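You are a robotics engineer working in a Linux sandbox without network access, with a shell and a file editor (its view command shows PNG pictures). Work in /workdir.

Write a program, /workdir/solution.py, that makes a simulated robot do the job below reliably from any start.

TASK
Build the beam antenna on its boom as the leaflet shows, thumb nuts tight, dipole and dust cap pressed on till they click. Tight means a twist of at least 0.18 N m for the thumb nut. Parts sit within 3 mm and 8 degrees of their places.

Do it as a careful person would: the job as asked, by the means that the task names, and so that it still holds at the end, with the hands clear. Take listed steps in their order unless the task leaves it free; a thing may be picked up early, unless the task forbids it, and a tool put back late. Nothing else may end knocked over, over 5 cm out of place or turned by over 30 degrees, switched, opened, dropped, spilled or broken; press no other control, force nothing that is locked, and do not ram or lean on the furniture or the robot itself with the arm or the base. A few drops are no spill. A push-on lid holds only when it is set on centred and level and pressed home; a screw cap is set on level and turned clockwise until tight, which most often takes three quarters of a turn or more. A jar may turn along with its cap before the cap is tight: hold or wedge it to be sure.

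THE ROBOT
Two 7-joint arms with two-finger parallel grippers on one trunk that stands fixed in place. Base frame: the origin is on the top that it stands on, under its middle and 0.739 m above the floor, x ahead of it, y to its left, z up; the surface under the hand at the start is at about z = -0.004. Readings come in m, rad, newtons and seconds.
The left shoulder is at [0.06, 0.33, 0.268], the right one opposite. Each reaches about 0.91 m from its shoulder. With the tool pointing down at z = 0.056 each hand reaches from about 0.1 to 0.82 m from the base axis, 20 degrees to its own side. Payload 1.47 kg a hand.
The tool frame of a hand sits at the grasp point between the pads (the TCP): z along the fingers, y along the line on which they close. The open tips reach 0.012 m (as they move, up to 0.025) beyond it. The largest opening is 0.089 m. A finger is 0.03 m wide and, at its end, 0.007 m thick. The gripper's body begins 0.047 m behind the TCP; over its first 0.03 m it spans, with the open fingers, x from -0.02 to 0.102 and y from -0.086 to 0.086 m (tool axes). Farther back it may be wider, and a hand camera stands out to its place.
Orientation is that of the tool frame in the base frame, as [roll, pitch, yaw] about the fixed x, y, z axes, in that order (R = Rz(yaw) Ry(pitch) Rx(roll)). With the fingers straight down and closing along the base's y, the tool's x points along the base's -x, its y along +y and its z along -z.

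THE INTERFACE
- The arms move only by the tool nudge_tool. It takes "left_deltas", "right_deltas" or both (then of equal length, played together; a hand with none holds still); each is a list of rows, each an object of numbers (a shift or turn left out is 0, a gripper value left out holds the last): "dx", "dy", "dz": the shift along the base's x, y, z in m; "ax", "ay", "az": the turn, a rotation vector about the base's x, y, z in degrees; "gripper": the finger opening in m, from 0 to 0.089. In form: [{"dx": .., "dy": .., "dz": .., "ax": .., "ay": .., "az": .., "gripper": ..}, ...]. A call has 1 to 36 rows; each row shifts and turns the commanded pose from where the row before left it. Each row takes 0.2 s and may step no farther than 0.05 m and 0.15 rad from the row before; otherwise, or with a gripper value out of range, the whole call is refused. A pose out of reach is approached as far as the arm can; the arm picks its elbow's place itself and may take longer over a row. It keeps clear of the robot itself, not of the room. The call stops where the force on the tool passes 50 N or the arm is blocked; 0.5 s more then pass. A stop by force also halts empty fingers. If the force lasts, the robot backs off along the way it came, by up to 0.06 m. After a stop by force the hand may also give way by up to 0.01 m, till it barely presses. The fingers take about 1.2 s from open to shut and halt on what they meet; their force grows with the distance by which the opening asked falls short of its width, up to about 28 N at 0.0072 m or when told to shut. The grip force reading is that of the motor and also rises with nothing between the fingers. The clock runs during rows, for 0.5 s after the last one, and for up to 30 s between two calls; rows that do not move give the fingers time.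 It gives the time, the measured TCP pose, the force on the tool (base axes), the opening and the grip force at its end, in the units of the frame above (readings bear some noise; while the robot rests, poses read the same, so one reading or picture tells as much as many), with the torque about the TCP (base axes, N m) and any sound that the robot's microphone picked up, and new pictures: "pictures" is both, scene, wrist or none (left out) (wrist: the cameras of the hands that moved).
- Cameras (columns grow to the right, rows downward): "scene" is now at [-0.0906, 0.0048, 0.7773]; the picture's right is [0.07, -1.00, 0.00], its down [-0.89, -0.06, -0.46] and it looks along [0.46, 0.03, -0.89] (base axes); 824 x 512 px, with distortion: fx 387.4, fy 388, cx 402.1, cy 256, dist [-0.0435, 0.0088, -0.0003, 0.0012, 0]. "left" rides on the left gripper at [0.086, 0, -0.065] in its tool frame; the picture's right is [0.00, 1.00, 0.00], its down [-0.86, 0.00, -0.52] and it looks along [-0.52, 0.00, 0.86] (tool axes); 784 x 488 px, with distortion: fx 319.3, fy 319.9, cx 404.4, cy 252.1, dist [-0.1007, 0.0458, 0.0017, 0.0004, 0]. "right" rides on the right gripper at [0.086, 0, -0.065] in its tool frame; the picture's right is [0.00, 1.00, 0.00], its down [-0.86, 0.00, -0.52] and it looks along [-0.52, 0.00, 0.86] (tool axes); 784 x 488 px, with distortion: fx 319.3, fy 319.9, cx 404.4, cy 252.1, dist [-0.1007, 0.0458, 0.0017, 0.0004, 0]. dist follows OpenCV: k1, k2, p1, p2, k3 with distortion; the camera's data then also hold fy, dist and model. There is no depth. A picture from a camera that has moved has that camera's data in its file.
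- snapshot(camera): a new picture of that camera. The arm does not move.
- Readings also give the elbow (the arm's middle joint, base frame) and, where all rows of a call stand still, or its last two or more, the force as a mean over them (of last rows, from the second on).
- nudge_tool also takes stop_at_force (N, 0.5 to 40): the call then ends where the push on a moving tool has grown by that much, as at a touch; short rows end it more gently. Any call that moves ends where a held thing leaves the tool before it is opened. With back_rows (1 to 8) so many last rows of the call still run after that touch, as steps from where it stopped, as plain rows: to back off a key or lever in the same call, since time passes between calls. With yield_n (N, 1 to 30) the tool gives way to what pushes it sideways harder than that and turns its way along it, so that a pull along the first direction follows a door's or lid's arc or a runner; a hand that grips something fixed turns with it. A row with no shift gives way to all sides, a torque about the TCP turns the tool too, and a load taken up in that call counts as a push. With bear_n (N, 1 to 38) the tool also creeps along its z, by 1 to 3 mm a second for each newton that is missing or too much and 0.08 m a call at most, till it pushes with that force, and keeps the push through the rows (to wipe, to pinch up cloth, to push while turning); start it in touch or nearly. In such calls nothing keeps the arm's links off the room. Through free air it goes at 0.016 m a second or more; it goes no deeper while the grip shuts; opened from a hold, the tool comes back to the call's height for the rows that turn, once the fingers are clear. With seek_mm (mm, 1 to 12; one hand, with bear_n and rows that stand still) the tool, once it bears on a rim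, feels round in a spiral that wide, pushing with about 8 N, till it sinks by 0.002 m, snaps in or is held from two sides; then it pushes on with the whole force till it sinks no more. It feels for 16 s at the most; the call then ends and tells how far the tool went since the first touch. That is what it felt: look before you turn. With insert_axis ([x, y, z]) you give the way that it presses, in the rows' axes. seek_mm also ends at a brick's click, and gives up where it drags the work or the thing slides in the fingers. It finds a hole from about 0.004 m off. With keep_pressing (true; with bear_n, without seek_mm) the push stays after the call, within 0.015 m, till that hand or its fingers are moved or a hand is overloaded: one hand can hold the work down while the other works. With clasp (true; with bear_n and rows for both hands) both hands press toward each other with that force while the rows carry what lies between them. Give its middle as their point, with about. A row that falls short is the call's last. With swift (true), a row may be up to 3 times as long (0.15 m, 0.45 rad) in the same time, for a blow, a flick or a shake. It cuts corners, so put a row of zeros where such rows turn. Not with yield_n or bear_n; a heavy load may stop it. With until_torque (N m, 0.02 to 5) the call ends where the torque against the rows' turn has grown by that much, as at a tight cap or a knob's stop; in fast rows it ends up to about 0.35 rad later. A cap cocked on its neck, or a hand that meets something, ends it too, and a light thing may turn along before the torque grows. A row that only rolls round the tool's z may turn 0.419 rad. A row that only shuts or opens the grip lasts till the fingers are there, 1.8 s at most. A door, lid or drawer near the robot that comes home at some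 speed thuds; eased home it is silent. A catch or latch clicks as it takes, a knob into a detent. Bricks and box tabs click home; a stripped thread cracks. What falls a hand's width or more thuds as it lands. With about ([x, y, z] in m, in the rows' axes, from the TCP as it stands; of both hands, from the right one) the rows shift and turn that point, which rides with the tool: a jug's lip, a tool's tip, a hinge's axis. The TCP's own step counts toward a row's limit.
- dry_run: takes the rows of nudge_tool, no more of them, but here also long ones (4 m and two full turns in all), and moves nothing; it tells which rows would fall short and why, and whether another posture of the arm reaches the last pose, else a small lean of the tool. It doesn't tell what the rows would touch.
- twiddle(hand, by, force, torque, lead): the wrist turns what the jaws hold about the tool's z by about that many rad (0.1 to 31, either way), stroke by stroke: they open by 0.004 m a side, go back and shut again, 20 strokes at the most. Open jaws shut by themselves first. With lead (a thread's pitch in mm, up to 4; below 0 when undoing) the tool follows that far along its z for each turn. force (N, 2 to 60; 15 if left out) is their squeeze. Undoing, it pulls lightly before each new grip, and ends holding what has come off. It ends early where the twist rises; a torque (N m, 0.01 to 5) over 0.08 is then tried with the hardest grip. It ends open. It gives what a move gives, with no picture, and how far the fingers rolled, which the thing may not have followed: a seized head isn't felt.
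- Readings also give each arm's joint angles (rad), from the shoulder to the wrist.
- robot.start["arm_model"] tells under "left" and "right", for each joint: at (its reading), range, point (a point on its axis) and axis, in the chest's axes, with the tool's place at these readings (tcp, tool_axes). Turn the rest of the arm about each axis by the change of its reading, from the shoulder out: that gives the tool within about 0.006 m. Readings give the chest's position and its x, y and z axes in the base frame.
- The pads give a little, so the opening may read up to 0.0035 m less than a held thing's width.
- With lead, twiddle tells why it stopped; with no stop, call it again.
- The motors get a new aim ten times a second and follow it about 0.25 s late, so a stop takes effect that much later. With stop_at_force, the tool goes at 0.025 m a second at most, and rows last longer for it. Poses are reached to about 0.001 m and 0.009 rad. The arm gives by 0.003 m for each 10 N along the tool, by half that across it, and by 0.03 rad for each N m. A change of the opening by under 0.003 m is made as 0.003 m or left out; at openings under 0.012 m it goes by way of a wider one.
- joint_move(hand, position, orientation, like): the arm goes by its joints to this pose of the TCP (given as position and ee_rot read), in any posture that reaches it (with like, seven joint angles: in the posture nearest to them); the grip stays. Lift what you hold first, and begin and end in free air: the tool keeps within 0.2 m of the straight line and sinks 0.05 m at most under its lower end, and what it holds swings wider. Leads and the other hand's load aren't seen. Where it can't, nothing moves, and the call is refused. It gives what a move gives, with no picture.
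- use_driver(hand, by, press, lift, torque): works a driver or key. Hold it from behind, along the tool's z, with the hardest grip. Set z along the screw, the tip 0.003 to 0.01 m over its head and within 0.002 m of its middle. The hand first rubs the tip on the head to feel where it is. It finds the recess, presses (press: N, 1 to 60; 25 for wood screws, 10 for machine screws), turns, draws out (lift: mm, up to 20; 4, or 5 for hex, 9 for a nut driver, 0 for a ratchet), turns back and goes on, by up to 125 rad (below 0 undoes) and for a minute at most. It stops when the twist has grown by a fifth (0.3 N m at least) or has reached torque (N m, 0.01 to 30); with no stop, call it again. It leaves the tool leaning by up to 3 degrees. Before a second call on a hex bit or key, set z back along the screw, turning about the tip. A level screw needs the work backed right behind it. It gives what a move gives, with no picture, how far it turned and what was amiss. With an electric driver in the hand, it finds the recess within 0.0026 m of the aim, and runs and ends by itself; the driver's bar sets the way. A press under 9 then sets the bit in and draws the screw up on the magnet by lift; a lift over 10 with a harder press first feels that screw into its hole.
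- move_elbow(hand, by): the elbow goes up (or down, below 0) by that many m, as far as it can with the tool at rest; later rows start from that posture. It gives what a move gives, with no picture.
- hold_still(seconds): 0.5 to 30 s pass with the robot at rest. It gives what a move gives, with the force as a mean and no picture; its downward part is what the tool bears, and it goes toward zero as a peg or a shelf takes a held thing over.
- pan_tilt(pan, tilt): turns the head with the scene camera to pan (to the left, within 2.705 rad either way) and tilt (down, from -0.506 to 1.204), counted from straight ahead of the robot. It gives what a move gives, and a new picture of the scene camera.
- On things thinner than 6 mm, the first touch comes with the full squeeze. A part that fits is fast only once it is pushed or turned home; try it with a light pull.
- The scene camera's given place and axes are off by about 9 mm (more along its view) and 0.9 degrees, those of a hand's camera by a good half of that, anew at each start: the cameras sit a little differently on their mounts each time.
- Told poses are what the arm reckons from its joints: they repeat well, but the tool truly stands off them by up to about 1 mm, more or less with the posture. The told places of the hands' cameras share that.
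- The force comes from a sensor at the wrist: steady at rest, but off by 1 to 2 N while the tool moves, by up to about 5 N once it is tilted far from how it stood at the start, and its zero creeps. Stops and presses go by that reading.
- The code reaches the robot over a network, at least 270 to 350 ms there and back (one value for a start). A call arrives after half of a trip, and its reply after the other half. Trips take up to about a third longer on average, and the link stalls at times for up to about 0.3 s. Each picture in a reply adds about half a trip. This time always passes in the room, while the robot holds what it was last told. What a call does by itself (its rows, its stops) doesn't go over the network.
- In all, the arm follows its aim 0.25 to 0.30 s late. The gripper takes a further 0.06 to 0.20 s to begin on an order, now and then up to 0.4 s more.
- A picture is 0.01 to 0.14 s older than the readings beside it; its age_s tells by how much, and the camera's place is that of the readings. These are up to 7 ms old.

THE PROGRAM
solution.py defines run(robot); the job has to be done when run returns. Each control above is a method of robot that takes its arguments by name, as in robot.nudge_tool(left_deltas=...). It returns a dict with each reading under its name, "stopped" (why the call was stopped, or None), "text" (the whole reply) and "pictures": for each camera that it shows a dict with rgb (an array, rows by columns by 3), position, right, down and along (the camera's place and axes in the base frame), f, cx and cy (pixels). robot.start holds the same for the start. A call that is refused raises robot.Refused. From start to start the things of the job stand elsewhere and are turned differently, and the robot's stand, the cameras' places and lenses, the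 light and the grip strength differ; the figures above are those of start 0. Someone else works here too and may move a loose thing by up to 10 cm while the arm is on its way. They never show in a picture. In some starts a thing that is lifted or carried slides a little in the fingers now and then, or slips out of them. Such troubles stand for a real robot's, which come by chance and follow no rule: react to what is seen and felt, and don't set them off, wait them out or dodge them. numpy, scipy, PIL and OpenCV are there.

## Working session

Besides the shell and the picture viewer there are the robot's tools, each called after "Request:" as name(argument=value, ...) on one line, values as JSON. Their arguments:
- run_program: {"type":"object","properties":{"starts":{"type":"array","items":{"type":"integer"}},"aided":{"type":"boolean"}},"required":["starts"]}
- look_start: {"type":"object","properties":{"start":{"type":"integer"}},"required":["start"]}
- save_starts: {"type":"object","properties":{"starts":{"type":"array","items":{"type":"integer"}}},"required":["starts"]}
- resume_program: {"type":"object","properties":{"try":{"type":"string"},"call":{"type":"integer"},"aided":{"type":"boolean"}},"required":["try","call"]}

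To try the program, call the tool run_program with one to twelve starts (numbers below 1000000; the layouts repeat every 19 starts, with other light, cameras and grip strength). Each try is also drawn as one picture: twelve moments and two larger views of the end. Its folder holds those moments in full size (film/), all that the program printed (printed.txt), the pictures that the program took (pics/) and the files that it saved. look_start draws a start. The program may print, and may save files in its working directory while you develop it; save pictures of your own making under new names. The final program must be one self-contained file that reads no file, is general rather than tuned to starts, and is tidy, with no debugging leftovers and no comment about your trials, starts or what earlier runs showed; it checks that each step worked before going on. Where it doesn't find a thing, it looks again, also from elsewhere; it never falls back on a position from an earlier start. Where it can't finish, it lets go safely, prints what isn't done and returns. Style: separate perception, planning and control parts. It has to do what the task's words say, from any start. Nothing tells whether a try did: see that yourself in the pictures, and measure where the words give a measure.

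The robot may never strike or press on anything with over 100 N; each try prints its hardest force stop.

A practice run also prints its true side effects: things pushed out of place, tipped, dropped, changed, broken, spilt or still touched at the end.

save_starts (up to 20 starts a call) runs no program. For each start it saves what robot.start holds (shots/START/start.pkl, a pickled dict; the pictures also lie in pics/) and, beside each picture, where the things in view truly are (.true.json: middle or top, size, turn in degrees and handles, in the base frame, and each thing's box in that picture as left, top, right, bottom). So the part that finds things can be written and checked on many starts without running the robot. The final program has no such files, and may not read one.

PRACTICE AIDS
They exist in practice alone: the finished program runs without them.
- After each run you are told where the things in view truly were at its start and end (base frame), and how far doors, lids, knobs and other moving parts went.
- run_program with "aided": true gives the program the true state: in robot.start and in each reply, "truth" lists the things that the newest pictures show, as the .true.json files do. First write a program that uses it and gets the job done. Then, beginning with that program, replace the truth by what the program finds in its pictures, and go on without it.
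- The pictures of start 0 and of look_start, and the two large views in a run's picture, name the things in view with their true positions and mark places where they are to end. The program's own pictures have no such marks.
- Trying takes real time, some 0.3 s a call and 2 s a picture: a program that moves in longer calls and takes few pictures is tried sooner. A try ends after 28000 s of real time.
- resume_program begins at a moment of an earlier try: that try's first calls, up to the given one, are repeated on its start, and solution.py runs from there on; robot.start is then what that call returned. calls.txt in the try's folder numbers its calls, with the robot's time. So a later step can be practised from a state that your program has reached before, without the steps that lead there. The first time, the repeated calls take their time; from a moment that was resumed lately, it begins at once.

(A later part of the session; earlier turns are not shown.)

```bash
cd /workdir && ls && ls dev src && cmp solution.py dev/final_046.txt && wc -l src/*.py && diff -r /tmp/src_046 src
```

```text
dev
pics
runs
shots
solution.py
src
start0
truths.txt
dev:
ba.py
base0.py
build.sh
calls.py
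debug.py
dims.py
e1.py
e28.py
e28b.py
e29.py
ed.py
final_032.txt
final_046.txt
hooks.py
inhand.py
k0.py
kin0.py
lastpics.py
lib.py
mk_tops.py
mk_tops2.py
mont.py
mounts.pkl
odd.sh
ortho.py
pushsim.py
replay.py
seehand.py
slides.pkl
slides0.pkl
slides1.pkl
somepics.py
t.py
t1.py
t10.py
t2.py
t3.py
t4.py
t5.py
t6.py
t7.py
t8.py
t9.py
t_201.py
t_201b.py
t_201c.py
t_64.py
t_64b.py
t_all.py
t_cal.py
t_cal2.py
t_cap.py
t_cover.py
t_dark.py
t_dev.py
t_dev2.py
t_dev3.py
t_dip.py
t_drops.py
t_drops2.py
t_dur.py
t_guard.py
t_hand.py
t_leaf.py
t_leaf2.py
t_leaf3.py
t_long.py
t_long2.py
t_loop.py
t_meet.py
t_moved.py
t_off.py
t_park.py
t_pl.py
t_plug.py
t_push.py
t_push2.py
t_put.py
t_re.py
t_re2.py
t_re3.py
t_ref.py
t_ref2.py
t_ref3.py
t_ref4.py
t_side.py
t_slide.py
t_slide2.py
t_slide3.py
t_slide4.py
t_tops.py
t_tops0.py
t_ways.py
tops
tops.py
tr.sh
x1.py
x2.py
x3.py
x_201.py
x_201r.py
x_201s.py
x_drag.py
x_flip.py
x_guard.py
x_shove.py
x_side.py
x_thread.py
x_tumble.py

src:
a_head.py
b_shapes.py
b_skinds.py
c_view.py
d_find.py
d_scene.py
e_arm.py
f_plan.py
f_seats.py
g_control.py
h_job.py
    96 src/a_head.py
   222 src/b_shapes.py
    40 src/b_skinds.py
   212 src/c_view.py
   211 src/d_find.py
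    35 src/d_scene.py
   116 src/e_arm.py
   540 src/f_plan.py
    41 src/f_seats.py
   218 src/g_control.py
   747 src/h_job.py
  2478 total
diff -r /tmp/src_046/b_skinds.py src/b_skinds.py
9c9
<     flat is the thickness of a long part's ends, and how far past their middle the tips reach from the edge;
---
>     ends are the width and thickness of a long part's ends, and how far past their middle tips reach from the edge;
13,14c13,14
<     def __init__(self, name, shape, colour, jaws, tips, rests, spins, flat=None, bounds=None):
<         self.name, self.shape, self.colour, self.spins, self.flat = name, shape, colour, spins, flat
---
>     def __init__(self, name, shape, colour, jaws, tips, rests, spins, ends=None, bounds=None):
>         self.name, self.shape, self.colour, self.spins, self.ends = name, shape, colour, spins, ends
36c36
<                [(0, a, 0) for a in (0, 90, -90, 40, -40, 135, -135, 180)], 2, (4, 11),
---
>                [(0, a, 0) for a in (0, 90, -90, 40, -40, 135, -135, 180)], 2, (25, 4, 11),
39c39
<                  [(0, 0, 0), (0, 90, 0)], 2, (8, 3)) for colour in ELEMENT_LENGTHS]
---
>                  [(0, 0, 0), (0, 90, 0)], 2, (12, 8, 3)) for colour in ELEMENT_LENGTHS]
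diff -r /tmp/src_046/f_plan.py src/f_plan.py
305,308c305,309
<         load = apply(self.arm.tools(self.posture)[0], self.load[:, :3])
<         swept = load + np.linspace(0.3, 1.2, 12)[:, None, None] * by
<         for reach, angle in itertools.product((0, 0.012, 0.025, 0.045, 0.07), range(0, 360, 30)):
<             aside = reach * bearing(angle * DEG)
---
>         tool = self.arm.tools(self.posture)[0]
>         swept = apply(tool, self.load[:, :3]) + np.linspace(0.3, 1.2, 12)[:, None, None] * by
>         room = min(MM, 1.5 * self.gaps(self.posture)[0][0] - MM)
>         for reach, angle in itertools.product((0, 0.012, 0.025, 0.045, 0.07, 0.1, 0.13, 0.17), range(0, 360, 15)):
>             aside = reach * bearing(heading(tool[:3, 1]) + angle * DEG)
310c311
<                 if reach == 0 or self.backed_off(self.posture, aside, MM) is not None:
---
>                 if reach == 0 or self.backed_off(self.posture, aside, room) is not None:
382a384
>     A makeshift grip only serves to carry the part to where it can be taken properly.
385,386c387,388
<     def __init__(self, square, width, cost, roll=0.0):
<         self.square, self.width, self.cost = square, width, cost
---
>     def __init__(self, square, width, cost, roll=0.0, makeshift=False):
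>         self.square, self.width, self.cost, self.makeshift = square, width, cost, makeshift
412,413c414,415
<     if kind.flat:
<         thickness, reach = kind.flat
---
>     if kind.long:
>         _, thickness, reach = kind.ends
417a420,437
>     return found
> 
> 
> def makeshift_grips(kind, down):
>     """Ways to take a long part far from its middle, if need be with just the fingers' corners."""
>     width, thickness, reach = np.multiply(kind.ends, MM)
>     sections = [(side * Z, X, width, -kind.tips) for side in (1, -1)] + [(side * X, Z, thickness, reach) for side in (1, -1)]
>     outs = np.outer((1, -1), np.linspace(0.04, kind.shape.radius - 0.014, 3)).ravel()
>     found = []
>     for (inward, closing, across, depth), out, flip, lean, roll in itertools.product(
>             sections, outs, (1, -1), np.arange(-48, 49, 12) * DEG, np.array([0, 12, -12]) * DEG):
>         axes = tool_axes(inward, flip * closing) @ turn(lean * Y)
>         aside = -np.clip(30 * MM * (axes[:, 0] @ inward), -14 * MM, 14 * MM) * axes[1, 0]
>         tips = (out + aside) * Y + (depth - 14 * MM * abs(np.sin(lean)) - 10 * MM * abs(roll)) * inward
>         slant = angle_between(turn(roll * Y) @ axes[:, 2], down)
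>         if slant < 62 * DEG:
>             cost = 10 + 20 * abs(out) + 2 * abs(lean) + 10 * abs(roll) + slant
>             found.append(Grip(pose(tips - tip_reach(across) * axes[:, 2], axes), across, cost, roll, True))
diff -r /tmp/src_046/g_control.py src/g_control.py
42a43
>         self.makeshift = False
diff -r /tmp/src_046/h_job.py src/h_job.py
315c315,316
<         options, found = grips(kind, -place[2, :3]), []
---
>         down, found = -place[2, :3], []
>         options = grips(kind, down) + (makeshift_grips(kind, down) if kind.long else [])
369c370
<         hand.kind, hand.held, hand.width = kind, held, grip.width
---
>         hand.kind, hand.held, hand.width, hand.makeshift = kind, held, grip.width, grip.makeshift
641a643,645
>             if hand.makeshift:
>                 self.handler.put_down(hand)
>                 continue
```

```bash
cd /workdir && cat src/f_plan.py
```

```text
def box(frame, x, y, z):
    """An obstacle with the given ranges (mm) in a frame."""
    ranges = np.array([x, y, z]) * MM
    return frame @ pose(ranges.mean(1)), np.abs(np.diff(ranges)[:, 0]) / 2


def box_corners(obstacle):
    frame, half = obstacle
    return apply(frame, block(*np.outer(half, (-1, 1))))


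class Sighting:
    """A place where a loose part seems to lie; each view that agrees adds to its votes."""

    def __init__(self, kind, place, votes):
        self.kind, self.place, self.votes = kind, place, votes

    def is_at(self, kind, place):
        return self.kind is kind and length(self.place[:2, 3] - place[:2, 3]) < (0.06 if kind.long else 0.022)


class Bench:
    """What is known to stand on the bench. Its frame is where the boom first stood, square to the wall."""

    X_RANGE, Y_RANGE = (-0.53, 0.66), (-0.42, 0.35)

    def __init__(self, boom, shoulders):
        self.frame = self.boom = boom
        self.shoulders = shoulders
        self.leaflet = self.board = self.rack = None
        self.built = []
        self.loose = []
        self.failed_grips = []
        self.clutter = False

    @property
    def level(self):
        return self.boom[2, 3]

    def foot_box(self):
        return box(self.boom, (-113, 107), (-60, 60), (0, 15))

    def boom_boxes(self):
        boxes = [box(self.boom, (-194, 194), (-10.5, 10.5), (49, BOOM_TOP)),
                 box(self.boom, (-23, 17), (-20, 20), (15, 50)),
                 box(self.boom, (SOCKET_PLACE - 15, SOCKET_PLACE + 15), (-20, 20), (BOOM_TOP, SOCKET_TOP))]
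        boxes += [box(self.boom, (x - 3, x + 3), (-3, 3), (BOOM_TOP, STUD_TOP)) for x in STUD_PLACES]
        return boxes + [box(self.boom @ seat.place, *ranges) for seat in self.built for ranges in seat.kind.bounds]

    @staticmethod
    def mast_boxes():
        return [box(np.eye(4), (-55, 55), (-55, 55), (-10, 25)), box(np.eye(4), (-60, 75), (-28, 28), (25, 135)),
                box(pose(0.12 * Z, turn(-9.5 * DEG * Y)), (-30, 25), (-25, 25), (0, 400))]

    def leaflet_boxes(self, depth=3):
        """The leaflet's stand, with its slanting panel taken to be this thick."""
        panel = self.leaflet @ pose(-96 * MM * Y, turn(62.1 * DEG * X))
        return [box(panel, (-211, 211), (0, 299), (-depth, 2)), box(self.leaflet, (-211, 211), (-96, 97), (0, 2)),
                box(self.leaflet, (-110, 110), (0, 97), (0, 170))]

    def plate_boxes(self):
        """The dark patches under the arms."""
        return [box(pose([*s[:2], self.level]), (-94, 84), (-68, 68), (0, 8)) for s in self.shoulders]

    def furniture(self):
        """The wall, the neighbouring jobs, the head, and the larger things of this job."""
        boxes = [box(self.frame, (-2000, 2000), (358, 900), (0, 2000)),
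                 box(self.frame, (660, 1500), (-350, 360), (0, 200)),
                 box(self.frame, (820, 1500), (150, 360), (0, 280)),
                 box(self.frame, (-1500, -518), (-110, 140), (0, 40)),
                 box(self.frame, (-555, -515), (65, 115), (0, 92)),
                 box(self.frame, (-1500, -760), (-200, 140), (0, 100)),
                 box(self.frame, (-1500, -700), (140, 360), (0, 280)),
                 box(np.eye(4), (-170, -20), (-60, 60), (450, 860)),
                 box(self.board, (-95, 95), (-100, 100), (0, 8)), self.foot_box()]
        boxes += [box(self.rack, *ranges) for ranges in RACK_BLOCKS if self.rack is not None]
        return boxes + self.boom_boxes() + self.mast_boxes() + self.leaflet_boxes(130)

    def obstacles(self):
        parts = [box(s.place, *ranges) for s in self.loose if s.votes > 1.2 for ranges in s.kind.bounds]
        return self.furniture() + parts

    def height_over(self, points):
        """How far points are from what a part could lie on."""
        return np.minimum(points[..., 2] - self.level, box_distance(self.furniture(), points))

    def distance(self, points):
        """How far points are from the bench top, from all on it, and from the zones kept free around the arms' feet."""
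        zone = np.interp(points[..., 2] / MM, (0, 25, 40, 100, 135, 200), (65, 69, 79, 76, 55, -200)) * MM
        return np.min([points[..., 2] - self.level, box_distance(self.obstacles(), points)]
                      + [length((points - shoulder)[..., :2]) - zone for shoulder in self.shoulders], 0)

    def masks(self, view):
        """Pixels that show tall furniture; those that show dark plates; and those on top of the boom's foot."""
        groups = (self.boom_boxes() + self.mast_boxes() + self.leaflet_boxes(), self.plate_boxes() + [self.foot_box()],
                  [box(self.boom, (-107, 101), (-54, 54), (14, 15))])
        return [view.silhouette([fine_edges(box_corners(b)) for b in boxes], np.eye(4), 2) for boxes in groups]

    def note(self, top):
        """Takes in what a top view shows, and doubts what it should show but does not."""
        self.clutter = np.where(top.open, top.coloured, self.clutter)
        confirmed = []
        wanted = dict.fromkeys(seat.kind for seat in SEATS if seat not in self.built)
        for kind in wanted:
            for place, suits in top.spots(kind):
                if length((place[:3, 3] - self.shoulders)[:, :2]).min() < 68 * MM:
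                    continue
                sighting = next((s for s in self.loose if s.is_at(kind, place)), None)
                if sighting is None:
                    sighting = Sighting(kind, place, 0)
                    self.loose.append(sighting)
                if 3 * suits > 0.8 * sighting.votes:
                    sighting.place = place
                sighting.votes = max(sighting.votes, min(sighting.votes + suits, 3 * suits))
                confirmed.append(sighting)
        for sighting in self.loose:
            if sighting not in confirmed and top.sees(sighting.place[:3, 3]):
                sighting.votes -= 1
        self.loose = [s for s in self.loose if s.votes > 0 and s.kind in wanted]

    def forget(self, kind, place):
        """Drops the sightings that a part with this pose accounts for."""
        def within(sighting):
            return kind.shape.distance(apply(inverse(place), sighting.place[None, :3, 3]))[0] < 6 * MM
        self.loose = [s for s in self.loose if not s.is_at(kind, place) and not within(s)]

    def distrust(self, tool):
        """An extra cost for a tool pose that is like one at which a grip has failed."""
        cost = 0
        for failed in self.failed_grips:
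            change = inverse(failed) @ tool
            turns = np.arccos(np.clip([abs(change[1, 1]), change[2, 2]], -1, 1))
            cost += 5 * np.exp(-length(np.r_[change[:3, 3] / (7 * MM), turns / (25 * DEG)]) ** 2)
        return cost

    def doubt_around(self, place):
        for sighting in self.loose:
            if length(sighting.place[:3, 3] - place[:3, 3]) < 0.1:
                sighting.votes = min(sighting.votes, 0.1)

    def expect(self, kind, place):
        self.forget(kind, place)
        self.loose.append(Sighting(kind, place, 3.5))

    def free_room(self, points):
        """How much bare bench, with no part of the antenna to come over it, lies around the spots under the points."""
        boxes = self.obstacles() + [box(self.boom, (-200, 200), (-90, 90), (-100, 100))]
        clutter = np.pad(cv2.erode(self.clutter.astype(np.uint8), brush(5))[1:-1, 1:-1], 1, constant_values=1)
        cells = (apply(inverse(self.frame), points)[..., :2] - [self.X_RANGE[0], self.Y_RANGE[0]]) / TopView.CELL
        columns, rows = np.clip(cells, 0, np.array(clutter.shape[::-1]) - 1).astype(int).T
        rooms = [cv2.distanceTransform(1 - clutter, cv2.DIST_L2, 3)[rows, columns].T * TopView.CELL,
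                 box_distance(boxes, points * [1, 1, 0] + self.level * Z), points[..., 0] - 0.06]
        return np.min(rooms + [length((points - shoulder)[..., :2]) - 0.14 for shoulder in self.shoulders], 0)

    def free_spots(self, room, near):
        """A few spots on the bench that are near a point and have about this much room."""
        x, y = np.meshgrid(np.arange(*self.X_RANGE, 0.04), np.arange(*self.Y_RANGE, 0.04))
        spots = apply(self.frame, np.c_[x.ravel(), y.ravel(), 0 * x.ravel()])
        return spots[np.argsort(length(spots - near) + 12 * np.maximum(room - self.free_room(spots), 0))[:14:2]]


def box_distance(boxes, points):
    nearest = np.inf
    for frame, half in boxes:
        over = np.abs((points - frame[:3, 3]) @ frame[:3, :3]) - half
        outside = np.maximum(over, 0)
        depth = np.minimum(np.maximum(np.maximum(over[..., 0], over[..., 1]), over[..., 2]), 0)
        nearest = np.minimum(nearest, np.sqrt(np.einsum("...i,...i", outside, outside)) + depth)
    return nearest


def fine_edges(corners):
    """Points on all lines between the corners, so that a large box can be drawn through a bending lens."""
    shares = np.linspace(0, 0.5, 4)[:, None, None, None]
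    return (corners * shares + corners[:, None] * (1 - shares)).reshape(-1, 3)


def tool_axes(approach, closing):
    return np.stack([np.cross(closing, approach), closing, approach], 1)


def downward(azimuth, lean=0.0):
    """Tool axes with the fingers down and the camera toward the azimuth; a lean lifts the camera."""
    return tool_axes(-Z, bearing(azimuth - np.pi / 2)) @ turn(lean * Y)


class Planner:
    """Chooses postures and ways for one arm that keep clear of the bench and of the robot.

    The more setbacks a step has had, the more its choices stray from the cheapest one.
    """

    def __init__(self, arm, bench, posture, opening, load, other_balls, setbacks):
        self.arm, self.bench, self.posture, self.other_balls = arm, bench, posture, other_balls
        self.load, self.on_tool = load, np.r_[hand_balls(opening), load]
        self.delicate = FINGER_BALLS + len(load)
        self.setbacks = setbacks

    def hand_gaps(self, tools):
        """Room around the gripper's body, and around its fingers and load, at the tool poses."""
        middles = self.on_tool[:, :3] @ tools[:, :3, :3].transpose(0, 2, 1) + tools[:, None, :3, 3]
        gaps = self.bench.distance(middles) - self.on_tool[:, 3]
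        return gaps[:, :-self.delicate].min(1), gaps[:, -self.delicate:].min(1)

    def gaps(self, postures):
        """Room between the arm and the bench's things, and between the arm and the robot."""
        middles, radii, links = self.arm.balls(postures, self.on_tool)
        moving = links > 2
        to_bench = (self.bench.distance(middles[:, moving]) - radii[moving] - 8 * MM * (links[moving] < 7)).min(1)
        others, other_radii = self.other_balls
        far, near = links > 4, links < 3
        return to_bench, np.minimum(
            ball_gap(middles[:, moving], radii[moving], others[None], other_radii),
            ball_gap(middles[:, far], radii[far], middles[:, near], radii[near]))

    def ranked(self, tools, costs, room=3 * MM):
        """(cost, number, posture) for those tool poses that the arm can take, the cheapest first."""
        tools = np.array(tools)
        costs = costs + 0.3 * min(self.setbacks, 4) * np.random.default_rng(self.setbacks).random(len(tools))
        costs = costs + 40 * np.maximum(-tools[:, 0, 3], 0)
        body, fingers = self.hand_gaps(tools)
        left, found = np.flatnonzero((body > max(room, 2 * MM)) & (fingers > room)), []
        for swivels in ((0,), (0.5, -0.5, 1.0, -1.0)):
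            if len(left) == 0:
                break
            numbers, swivel = np.repeat(left, len(swivels)), np.tile(swivels, len(left))
            postures, good = self.arm.reach(tools[numbers], swivel)
            if not good.any():
                continue
            numbers, postures = numbers[good], postures[good]
            to_bench, to_robot = self.gaps(postures)
            strain = (8 * np.maximum(0.25 - self.arm.room(postures), 0) + 200 * np.maximum(0.03 - to_robot, 0)
                      + 2 * np.maximum(0.8 - postures[:, 3], 0) + 6 * np.maximum(postures[:, 3] - 2.95, 0)
                      + 2 * np.maximum(0.4 - np.abs(postures[:, 5]), 0))
            total = (costs[numbers] + strain + 60 * np.maximum(room + 0.015 - body[numbers], 0)
                     + 0.5 * np.abs(postures[:, 2]) + 0.1 * np.abs(postures - self.posture).max(1))
            clear = (to_bench > room) & (to_robot > 4 * MM)
            found += zip(total[clear], numbers[clear], postures[clear])
            left = np.setdiff1d(left, numbers[clear & (strain < 0.3)])
            left = left[costs[left] < min((f[0] for f in found), default=np.inf)]
        return sorted(found, key=lambda f: f[0])

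    def looks(self, target, size, camera, distances, apart=()):
        """Ranked postures from which the hand's camera has a free sight of a target, away from earlier eyes."""
        tools, costs = [], []
        for azimuth, lean, distance in itertools.product(range(0, 360, 30), (-25, -10, 5, 20, 35), distances):
            axes = downward(azimuth * DEG, lean * DEG)
            tools.append(pose(target - axes @ apply(camera, distance * Z), axes))
            costs.append(((lean - 10) / 28) ** 2 + 8 * (distance - distances[0]))
        tools, costs = np.array(tools), np.array(costs)
        eyes = (tools @ camera)[:, :3, 3]
        shares = np.linspace(0.2, 0.9, 12)
        lines = target + (eyes - target)[:, None] * shares[:, None]
        free = box_distance(self.bench.furniture(), lines)
        for shoulder in self.bench.shoulders:
            free = np.minimum(free, length((lines - shoulder)[..., :2]) - 0.05)
        costs += 300 * np.maximum(size * (1 - shares) - free, 0).max(1)
        for eye in apart:
            costs += 6 * np.maximum(0.5 - angle_between(eyes - target, eye - target), 0)
        between_tips = np.array([apply(tool, np.linspace(-Y, Y, 7) * 0.04 + 0.012 * Z) for tool in tools])
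        may_shut = self.bench.distance(between_tips).min(1) > 0.026
        return [posture for _, _, posture in self.ranked(tools[may_shut], costs[may_shut], 12 * MM)]

    def looks_from(self, target, camera, azimuth, lean, distance):
        """Ranked postures from which the hand's camera sees a target from about this side."""
        changes = np.array(list(itertools.product((0, 0.25, -0.25, 0.5, -0.5), (0, 0.17, 0.35), (0, 0.04))))
        axes = [downward(azimuth + a, lean + b) for a, b, _ in changes]
        tools = [pose(target - a @ apply(camera, (distance + c) * Z), a) for a, c in zip(axes, changes[:, 2])]
        return [posture for _, _, posture in self.ranked(tools, np.abs(changes) @ [0.6, 0.6, 3], 0.025)]

    def overviews(self, target, camera):
        """Ranked postures from which the hand's camera looks down on a wide stretch around a target."""
        tools, costs = [], []
        for azimuth, lean, distance in itertools.product(range(0, 360, 30), (25, 10, -5), (0.36, 0.3, 0.44)):
            axes = downward(azimuth * DEG, lean * DEG)
            tools.append(pose(target - axes @ apply(camera, distance * unit([0, -0.12, 1])), axes))
< truncated lines 279-283 >
...raight shift of the tool; None if that way is not clear."""
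        tool = self.arm.tools(posture)[0]
        goals = np.array([shifted(tool, share * by) for share in np.linspace(0, 1, max(8, int(length(by) / 0.007)))])
        postures, good = self.arm.solve(goals, [posture] * len(goals))
        to_bench, to_robot = self.gaps(postures)
        smooth = np.abs(np.diff(postures, axis=0)).max() < 0.15
        clear = to_bench.min() > 0.7 * room and to_robot.min() > 3 * MM and to_robot[-1] > 0.02
        return postures[-1] if good.all() and smooth and clear else None

    def retreat(self):
        """A short shift, upward if that may be, which gives the hand more room; none where it has enough."""
        tool = self.arm.tools(self.posture)[0]
        ways = [Z, -tool[:3, 2]] + [bearing(a * DEG) + rise * Z for rise in (1, 0.1) for a in range(0, 360, 45)]
        for way in 0.04 * unit(ways):
            body, fingers = self.hand_gaps(np.array([shifted(tool, share * way) for share in np.linspace(0, 1, 9)]))
            gaps = np.minimum(body, fingers)
            if gaps[0] < 0.015 and gaps[-1] > gaps[0] + 2 * MM and body.min() > min(body[0] - MM, 2 * MM):
                return way
        return np.zeros(3)

    def sidestep(self, by):
        """The least level shift after which the tool can be drawn back so far without its load catching the boom."""
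        tool = self.arm.tools(self.posture)[0]
        swept = apply(tool, self.load[:, :3]) + np.linspace(0.3, 1.2, 12)[:, None, None] * by
        room = min(MM, 1.5 * self.gaps(self.posture)[0][0] - MM)
        for reach, angle in itertools.product((0, 0.012, 0.025, 0.045, 0.07, 0.1, 0.13, 0.17), range(0, 360, 15)):
            aside = reach * bearing(heading(tool[:3, 1]) + angle * DEG)
            if box_distance(self.bench.boom_boxes(), swept + aside).min() > 5 * MM:
                if reach == 0 or self.backed_off(self.posture, aside, room) is not None:
                    return aside
        return np.zeros(3)

    def _straight(self, a, b, ends, room):
        """Whether all joints may turn evenly from one posture to the other; near the way's ends less room will do."""
        count = int(np.abs((b - a) * [3, 3, 2, 2, 1, 1, 0.6]).max() / 0.04) + 4
        postures = a + np.outer(np.sin(np.linspace(0, np.pi / 2, count)) ** 2, b - a)
        for gaps, wanted in zip(self.gaps(np.r_[ends, postures]), (room, min(1.4 * room, 0.042))):
            eased = gaps[:2, None] - 1.5 * MM + 1.6 * room * np.abs(postures - ends[:, None]).max(2)
            if (gaps[2:] < np.minimum(wanted, eased.min(0))).any():
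                return False
        return True

    def _legs(self, a, b):
        """Stops on the way from one posture to the other, between which the tool goes fairly straight."""
        places = self.arm.tools(np.linspace(a, b, 15))[:, :3, 3]
        chord = np.linspace(places[0], places[-1], len(places))
        if length(places - chord).max() < 0.17 and places[:, 2].min() > chord[:, 2].min() - 0.035:
            return [b]
        return self._legs(a, (a + b) / 2) + self._legs((a + b) / 2, b)

    def _stops(self, ends):
        """Postures above and beside the ends of a way, through which it may lead."""
        stops = []
        for posture, tool in zip(ends, self.arm.tools(ends)):
            outward = unit((tool[:3, 3] - self.arm.shoulder) * [1, 1, 0])
            shifts = [-0.06 * tool[:3, 2]] + [rise * Z for rise in (0.015, 0.035, 0.06, 0.13, 0.22)]
            shifts += [0.11 * (Z + way) for way in (outward, -outward, X, -X, Y, -Y)]
            postures, good = self.arm.solve([shifted(tool, s) for s in shifts], [posture] * len(shifts))
            stops += list(postures[good])
            stops += [posture - [0, lift, 0, unfold, 0, 0, 0] for lift, unfold in ((0.2, 0), (0, 0.2), (0.15, 0.5))]
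            stops += [np.array([posture[0] + posture[2], -0.5, 0, 2.35, 0, 1.3, roll]) for roll in ends[:, 6]]
        stops += [np.array([0, lift, 0, 1.8 - lift, 0, 1.3, roll]) for lift in (-0.3, -0.8) for roll in ends[:, 6]]
        return stops

    def _route(self, stops, room):
        """The numbers of the stops on the shortest clear route from the first to the second, or None."""
        cost = np.abs((stops - stops[:, None]) * [1.5, 1.5, 1, 1, 1, 1, 0.5]).max(2) + 0.6
        frontier, reached = [(0.0, [0])], set()
        while frontier:
            frontier.sort(key=lambda f: -f[0] - cost[f[1][-1], 1] * (f[1][-1] != 1))
            spent, route = frontier.pop()
            if route[-1] in reached or (len(route) > 1 and not self._straight(*stops[route[-2:]], stops[:2], room)):
                continue
            if route[-1] == 1:
                return route
            reached.add(route[-1])
            frontier += [(spent + cost[route[-1], i], route + [i]) for i in range(len(stops)) if i not in reached]
        return None

    def way(self, goal, room, trail):
        """Postures that lead to the goal with this much room around the arm, maybe back along a trail; or None."""
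        ends = np.array([self.posture, goal])
        stops = np.array(self._stops(ends) + trail)
        stops = np.r_[ends, stops[self.arm.room(stops) > 0.02]]
        route = self._route(stops, room)
        return route and [leg for a, b in zip(route, route[1:]) for leg in self._legs(stops[a], stops[b])]


def ball_gap(a, a_radii, b, b_radii):
    """The least gap between two sets of balls, for each posture."""
    squares = (a * a).sum(2)[:, :, None] + (b * b).sum(2)[:, None] - 2 * a @ b.transpose(0, 2, 1)
    return (np.sqrt(np.maximum(squares, 0)) - a_radii[:, None] - b_radii).min((1, 2))


FROM_BELOW = 128 * DEG


class Grip:
    """A way to hold a part: the tool's pose in the part's axes, and the part's width there.

    The tool may come rolled about the part's y; the jaws then turn the part square as they shut.
    A makeshift grip only serves to carry the part to where it can be taken properly.
    """

    def __init__(self, square, width, cost, roll=0.0, makeshift=False):
        self.square, self.width, self.cost, self.makeshift = square, width, cost, makeshift
        self.tool = pose(axes=turn(roll * Y)) @ square


def grips(kind, down):
    """Ways to take a part as it lies; down is given in its axes."""
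    found = []

    def add(axes, tips, width, cost, give=4.5, rolls=(0,)):
        slant = angle_between(axes[:, 2], down)
        for shallow in np.linspace(0, 1, 4) if slant < 62 * DEG else ():
            tool = pose(tips - (tip_reach(width) + shallow * give * MM) * axes[:, 2], axes)
            total = cost + 0.5 * slant + abs(axes[:, 1] @ down) + 2 * shallow ** 2
            found.extend(Grip(tool, width, total + abs(roll) / 6, roll * DEG) for roll in rolls)

    for (closing, width), lean in itertools.product(kind.jaws, np.arange(-165, 181, 15) * DEG):
        axes = tool_axes(-Z, closing) @ turn(lean * Y)
        most = 7 if abs(lean) > FROM_BELOW else 9
        aside = np.clip(14 * np.sin(lean), -most, most) * MM * axes[:, 0]
        if lean == 0:
            add(axes, kind.tips * Z, width, 20 * width)
        elif abs(lean) > FROM_BELOW:
            add(axes, kind.shape.pieces[0].mean(0) + 3 * MM * axes[:, 2] + aside, width, 5 + 2 * (np.pi - abs(lean)))
        else:
            tips = min(-kind.tips + MM, 4 * MM) * axes[:, 2] + aside
            add(axes, tips, width, 2.5 + abs(lean) + (0 if -50 * DEG < lean < 95 * DEG else 6))
    if kind.long:
        _, thickness, reach = kind.ends
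        for end, edge, lean, out in itertools.product((1, -1), (1, -1), (0, -15, -30), (56, 66, 48)):
            axes = tool_axes(edge * X, edge * end * Z) @ turn(lean * DEG * Y)
            tips = np.array([edge * reach, end * out, 0]) * MM
            add(axes, tips, thickness * MM, 6 - lean / 20 + abs(out - 58) / 10, reach + 2, (0, 10, -10))
    return found


def makeshift_grips(kind, down):
    """Ways to take a long part far from its middle, if need be with just the fingers' corners."""
    width, thickness, reach = np.multiply(kind.ends, MM)
    sections = [(side * Z, X, width, -kind.tips) for side in (1, -1)] + [(side * X, Z, thickness, reach) for side in (1, -1)]
    outs = np.outer((1, -1), np.linspace(0.04, kind.shape.radius - 0.014, 3)).ravel()
    found = []
    for (inward, closing, across, depth), out, flip, lean, roll in itertools.product(
            sections, outs, (1, -1), np.arange(-48, 49, 12) * DEG, np.array([0, 12, -12]) * DEG):
        axes = tool_axes(inward, flip * closing) @ turn(lean * Y)
        aside = -np.clip(30 * MM * (axes[:, 0] @ inward), -14 * MM, 14 * MM) * axes[1, 0]
        tips = (out + aside) * Y + (depth - 14 * MM * abs(np.sin(lean)) - 10 * MM * abs(roll)) * inward
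        slant = angle_between(turn(roll * Y) @ axes[:, 2], down)
        if slant < 62 * DEG:
            cost = 10 + 20 * abs(out) + 2 * abs(lean) + 10 * abs(roll) + slant
            found.append(Grip(pose(tips - tip_reach(across) * axes[:, 2], axes), across, cost, roll, True))
    return found


def is_awkward(kind, cost):
    """Whether a grip costs so much that the part had better be slid elsewhere first."""
    return cost > (20 if kind.long else 9)


def squared(held, grip):
    """A part's pose in the hand once the shut jaws have centred it and turned it square to them."""
    pads = pose(0.018 * Z)
    held = pads @ pose(axes=align(held[:3, :3] @ grip.square[:3, 1], Y)) @ inverse(pads) @ held
    held[1, 3] = inverse(grip.square)[1, 3]
    return held


def free_slides(kind, place, bench):
    """Level shifts that a lying part can make without meeting anything, first those that give it most room."""
    points = apply(place, kind.shape.samples)
    points[:, 2] = np.maximum(points[:, 2], points[:, 2].min() + 4 * MM)
    shifts = np.array([reach * bearing(heading(place[:3, 1]) + angle * DEG)
                       for reach in (0.02, 0.035, 0.055, 0.085, 0.13)
                       for angle in range(0, 360, 90 if kind.long else 30)])
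    gaps = box_distance(bench.obstacles(), points + np.linspace(0, 1, 15)[:, None, None, None] * shifts[:, None]).min(2)
    merits = np.minimum(bench.free_room(points + shifts[:, None]), 0.03).mean(1) - 0.4 * length(shifts)
    return [shifts[i] for i in np.argsort(-merits) if gaps[:, i].min() >= np.clip(gaps[0, i], -2 * MM, MM)]


def shoving_poses(kind, place, way, on_top):
    """Tool poses, and their costs, with the shut fingers just behind a lying part, or else on top of it."""
    frame = np.array([way, np.cross(Z, way), Z])
    corners, middle = apply(place, kind.shape.corners) @ frame.T, frame @ place[:3, 3]
    low, high = corners.min(0), corners.max(0)
    balls = hand_balls(0)[-FINGER_BALLS:]
    spins = range(0, 360, 30 if on_top else 90)
    tools, costs = [], []
    for spin, lean, roll in itertools.product(spins, range(-70, 71, 10), range(-42, 43, 7)):
        axes = turn(spin * DEG * Z) @ turn(roll * DEG * Y) @ tool_axes(-Z, X) @ turn(lean * DEG * Y)
        middles = balls[:, :3] @ axes.T
        heights = middles[:, 2] - balls[:, 3]
        if on_top:
            x, y, _ = middle - middles[heights < heights.min() + 3 * MM].mean(0)
            spots = [(x, y, high[2] + 1.5 * MM - heights.min())]
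        else:
            fronts = np.where(heights < heights.min() + high[2] - low[2] - 4 * MM, middles[:, 0] + balls[:, 3], -1)
            x, y = low[0] - 3 * MM - fronts.max(), middle[1] - middles[fronts > fronts.max() - 3 * MM, 1].mean()
            spots = [(x, y + aside * MM, low[2] + 4 * MM - heights.min()) for aside in (0, 5, -5)]
        tools += [pose(frame.T @ spot, frame.T @ axes) for spot in spots]
        costs += [abs(lean) / 15 + abs(roll) / 25 + abs(spot[1] - y) / (3 * MM) for spot in spots]
    return tools, costs


def laying_poses(kind, held, opening, bench, near):
    """Poses near a point, with their costs, in which a held part can be let go; upright and with no drop is best."""
    found = []
    axis = Y if kind.long else held[1, :3]
    balls = hand_balls(opening)
    middles = apply(inverse(held), balls[:, :3])
    spots = bench.free_spots(kind.shape.radius + (0 if kind.long else 0.04), near)
    for tilt, cost in ((0, 0), (12, 0.5), (-12, 0.5), (24, 1.5), (-24, 1.5), (90, 5), (-90, 5), (180, 6)):
        tilted = turn(tilt * DEG * axis)
        under = -(kind.shape.corners @ tilted[2]).min()
        drop = max(0, (balls[:, 3] - middles @ tilted[2]).max() - under)
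        if tilted[2] @ held[2, :3] < -0.4 and drop < 0.015:
            found += [(pose(spot + (under + drop + 4 * MM) * Z, bench.frame[:3, :3] @ turn(angle * DEG * Z) @ tilted),
                       cost + drop / (5 * MM)) for spot in spots for angle in range(0, 360, 45)]
    rooms = bench.free_room(np.array([apply(place, kind.shape.samples) for place, _ in found])).min(1) if found else []
    return [(place, cost + 30 * max(0.035 - room, 0)) for (place, cost), room in zip(found, rooms) if room > 0.01]


def taking_grips(kind, held, width):
    """Ways for the other hand to take a part that is held by its flat end, or from below."""
    giver = inverse(held)
    if kind.long and abs(held[1, 2]) > 0.5:
        return [min((g for g in grips(kind, -Z) if g.tool[1, 0] * giver[1, 3] < 0), key=lambda g: g.cost)]
    if kind.long:
        return [min((g for g in grips(kind, edge) if g.tool[1, 3] * giver[1, 0] < -0.02), key=lambda g: g.cost)
                for edge in (X, -X)]
    # The fingers come aslant, so that just their corners go in between the jaws that hold the part.
    reached = apply(giver, [[x, 0, tip_reach(width)] for x in (-0.013, 0.013)])[:, 2].max()
    corner = max(reached - width / 2 + 3.5 * MM, -4.5 * MM) * Z
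    found = []
    for closing in np.outer((1, -1), unit(np.cross(Z, giver[:3, 1]))):
        across = max(kind.jaws, key=lambda jaws: jaws[0] @ closing)[1]
        axes = tool_axes(-Z, closing) @ turn(45 * DEG * Y)
        found.append(Grip(pose(corner - axes @ [-0.015, 0, tip_reach(across)], axes), across, 0))
    return found


def meetings(options, held, boom, toward):
    """Where two hands can both hold a part: the taker's grip, its tool's pose, the giver's, and a cost."""
    found = []
    for grip, swing, slant, roll in itertools.product(options, (0, -25, 25, -50, 50), (30, 45, 60, 75), range(4)):
        outward = bearing(toward + swing * DEG)
        back = np.sin(slant * DEG) * outward + np.cos(slant * DEG) * Z
        taker = pose(axes=tool_axes(-back, np.cross(Z, outward)) @ turn(roll * np.pi / 2 * Z))
        giver = taker @ inverse(grip.tool) @ inverse(held)
        cost = abs(swing) / 100 + (slant * DEG) ** 2 + angle_between(giver[:3, 2], -Z) ** 2
        for along, across, height in itertools.product((0, -0.08, 0.08), (-0.1, -0.04, 0.03), (0.17, 0.22, 0.28)):
            place = apply(boom, [0, across, height]) * [1, 0, 1] + along * Y
            if giver[2, 2] < 0.1:
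                found.append((grip, shifted(taker, place), shifted(giver, place), cost + 5 * height))
    return found
```

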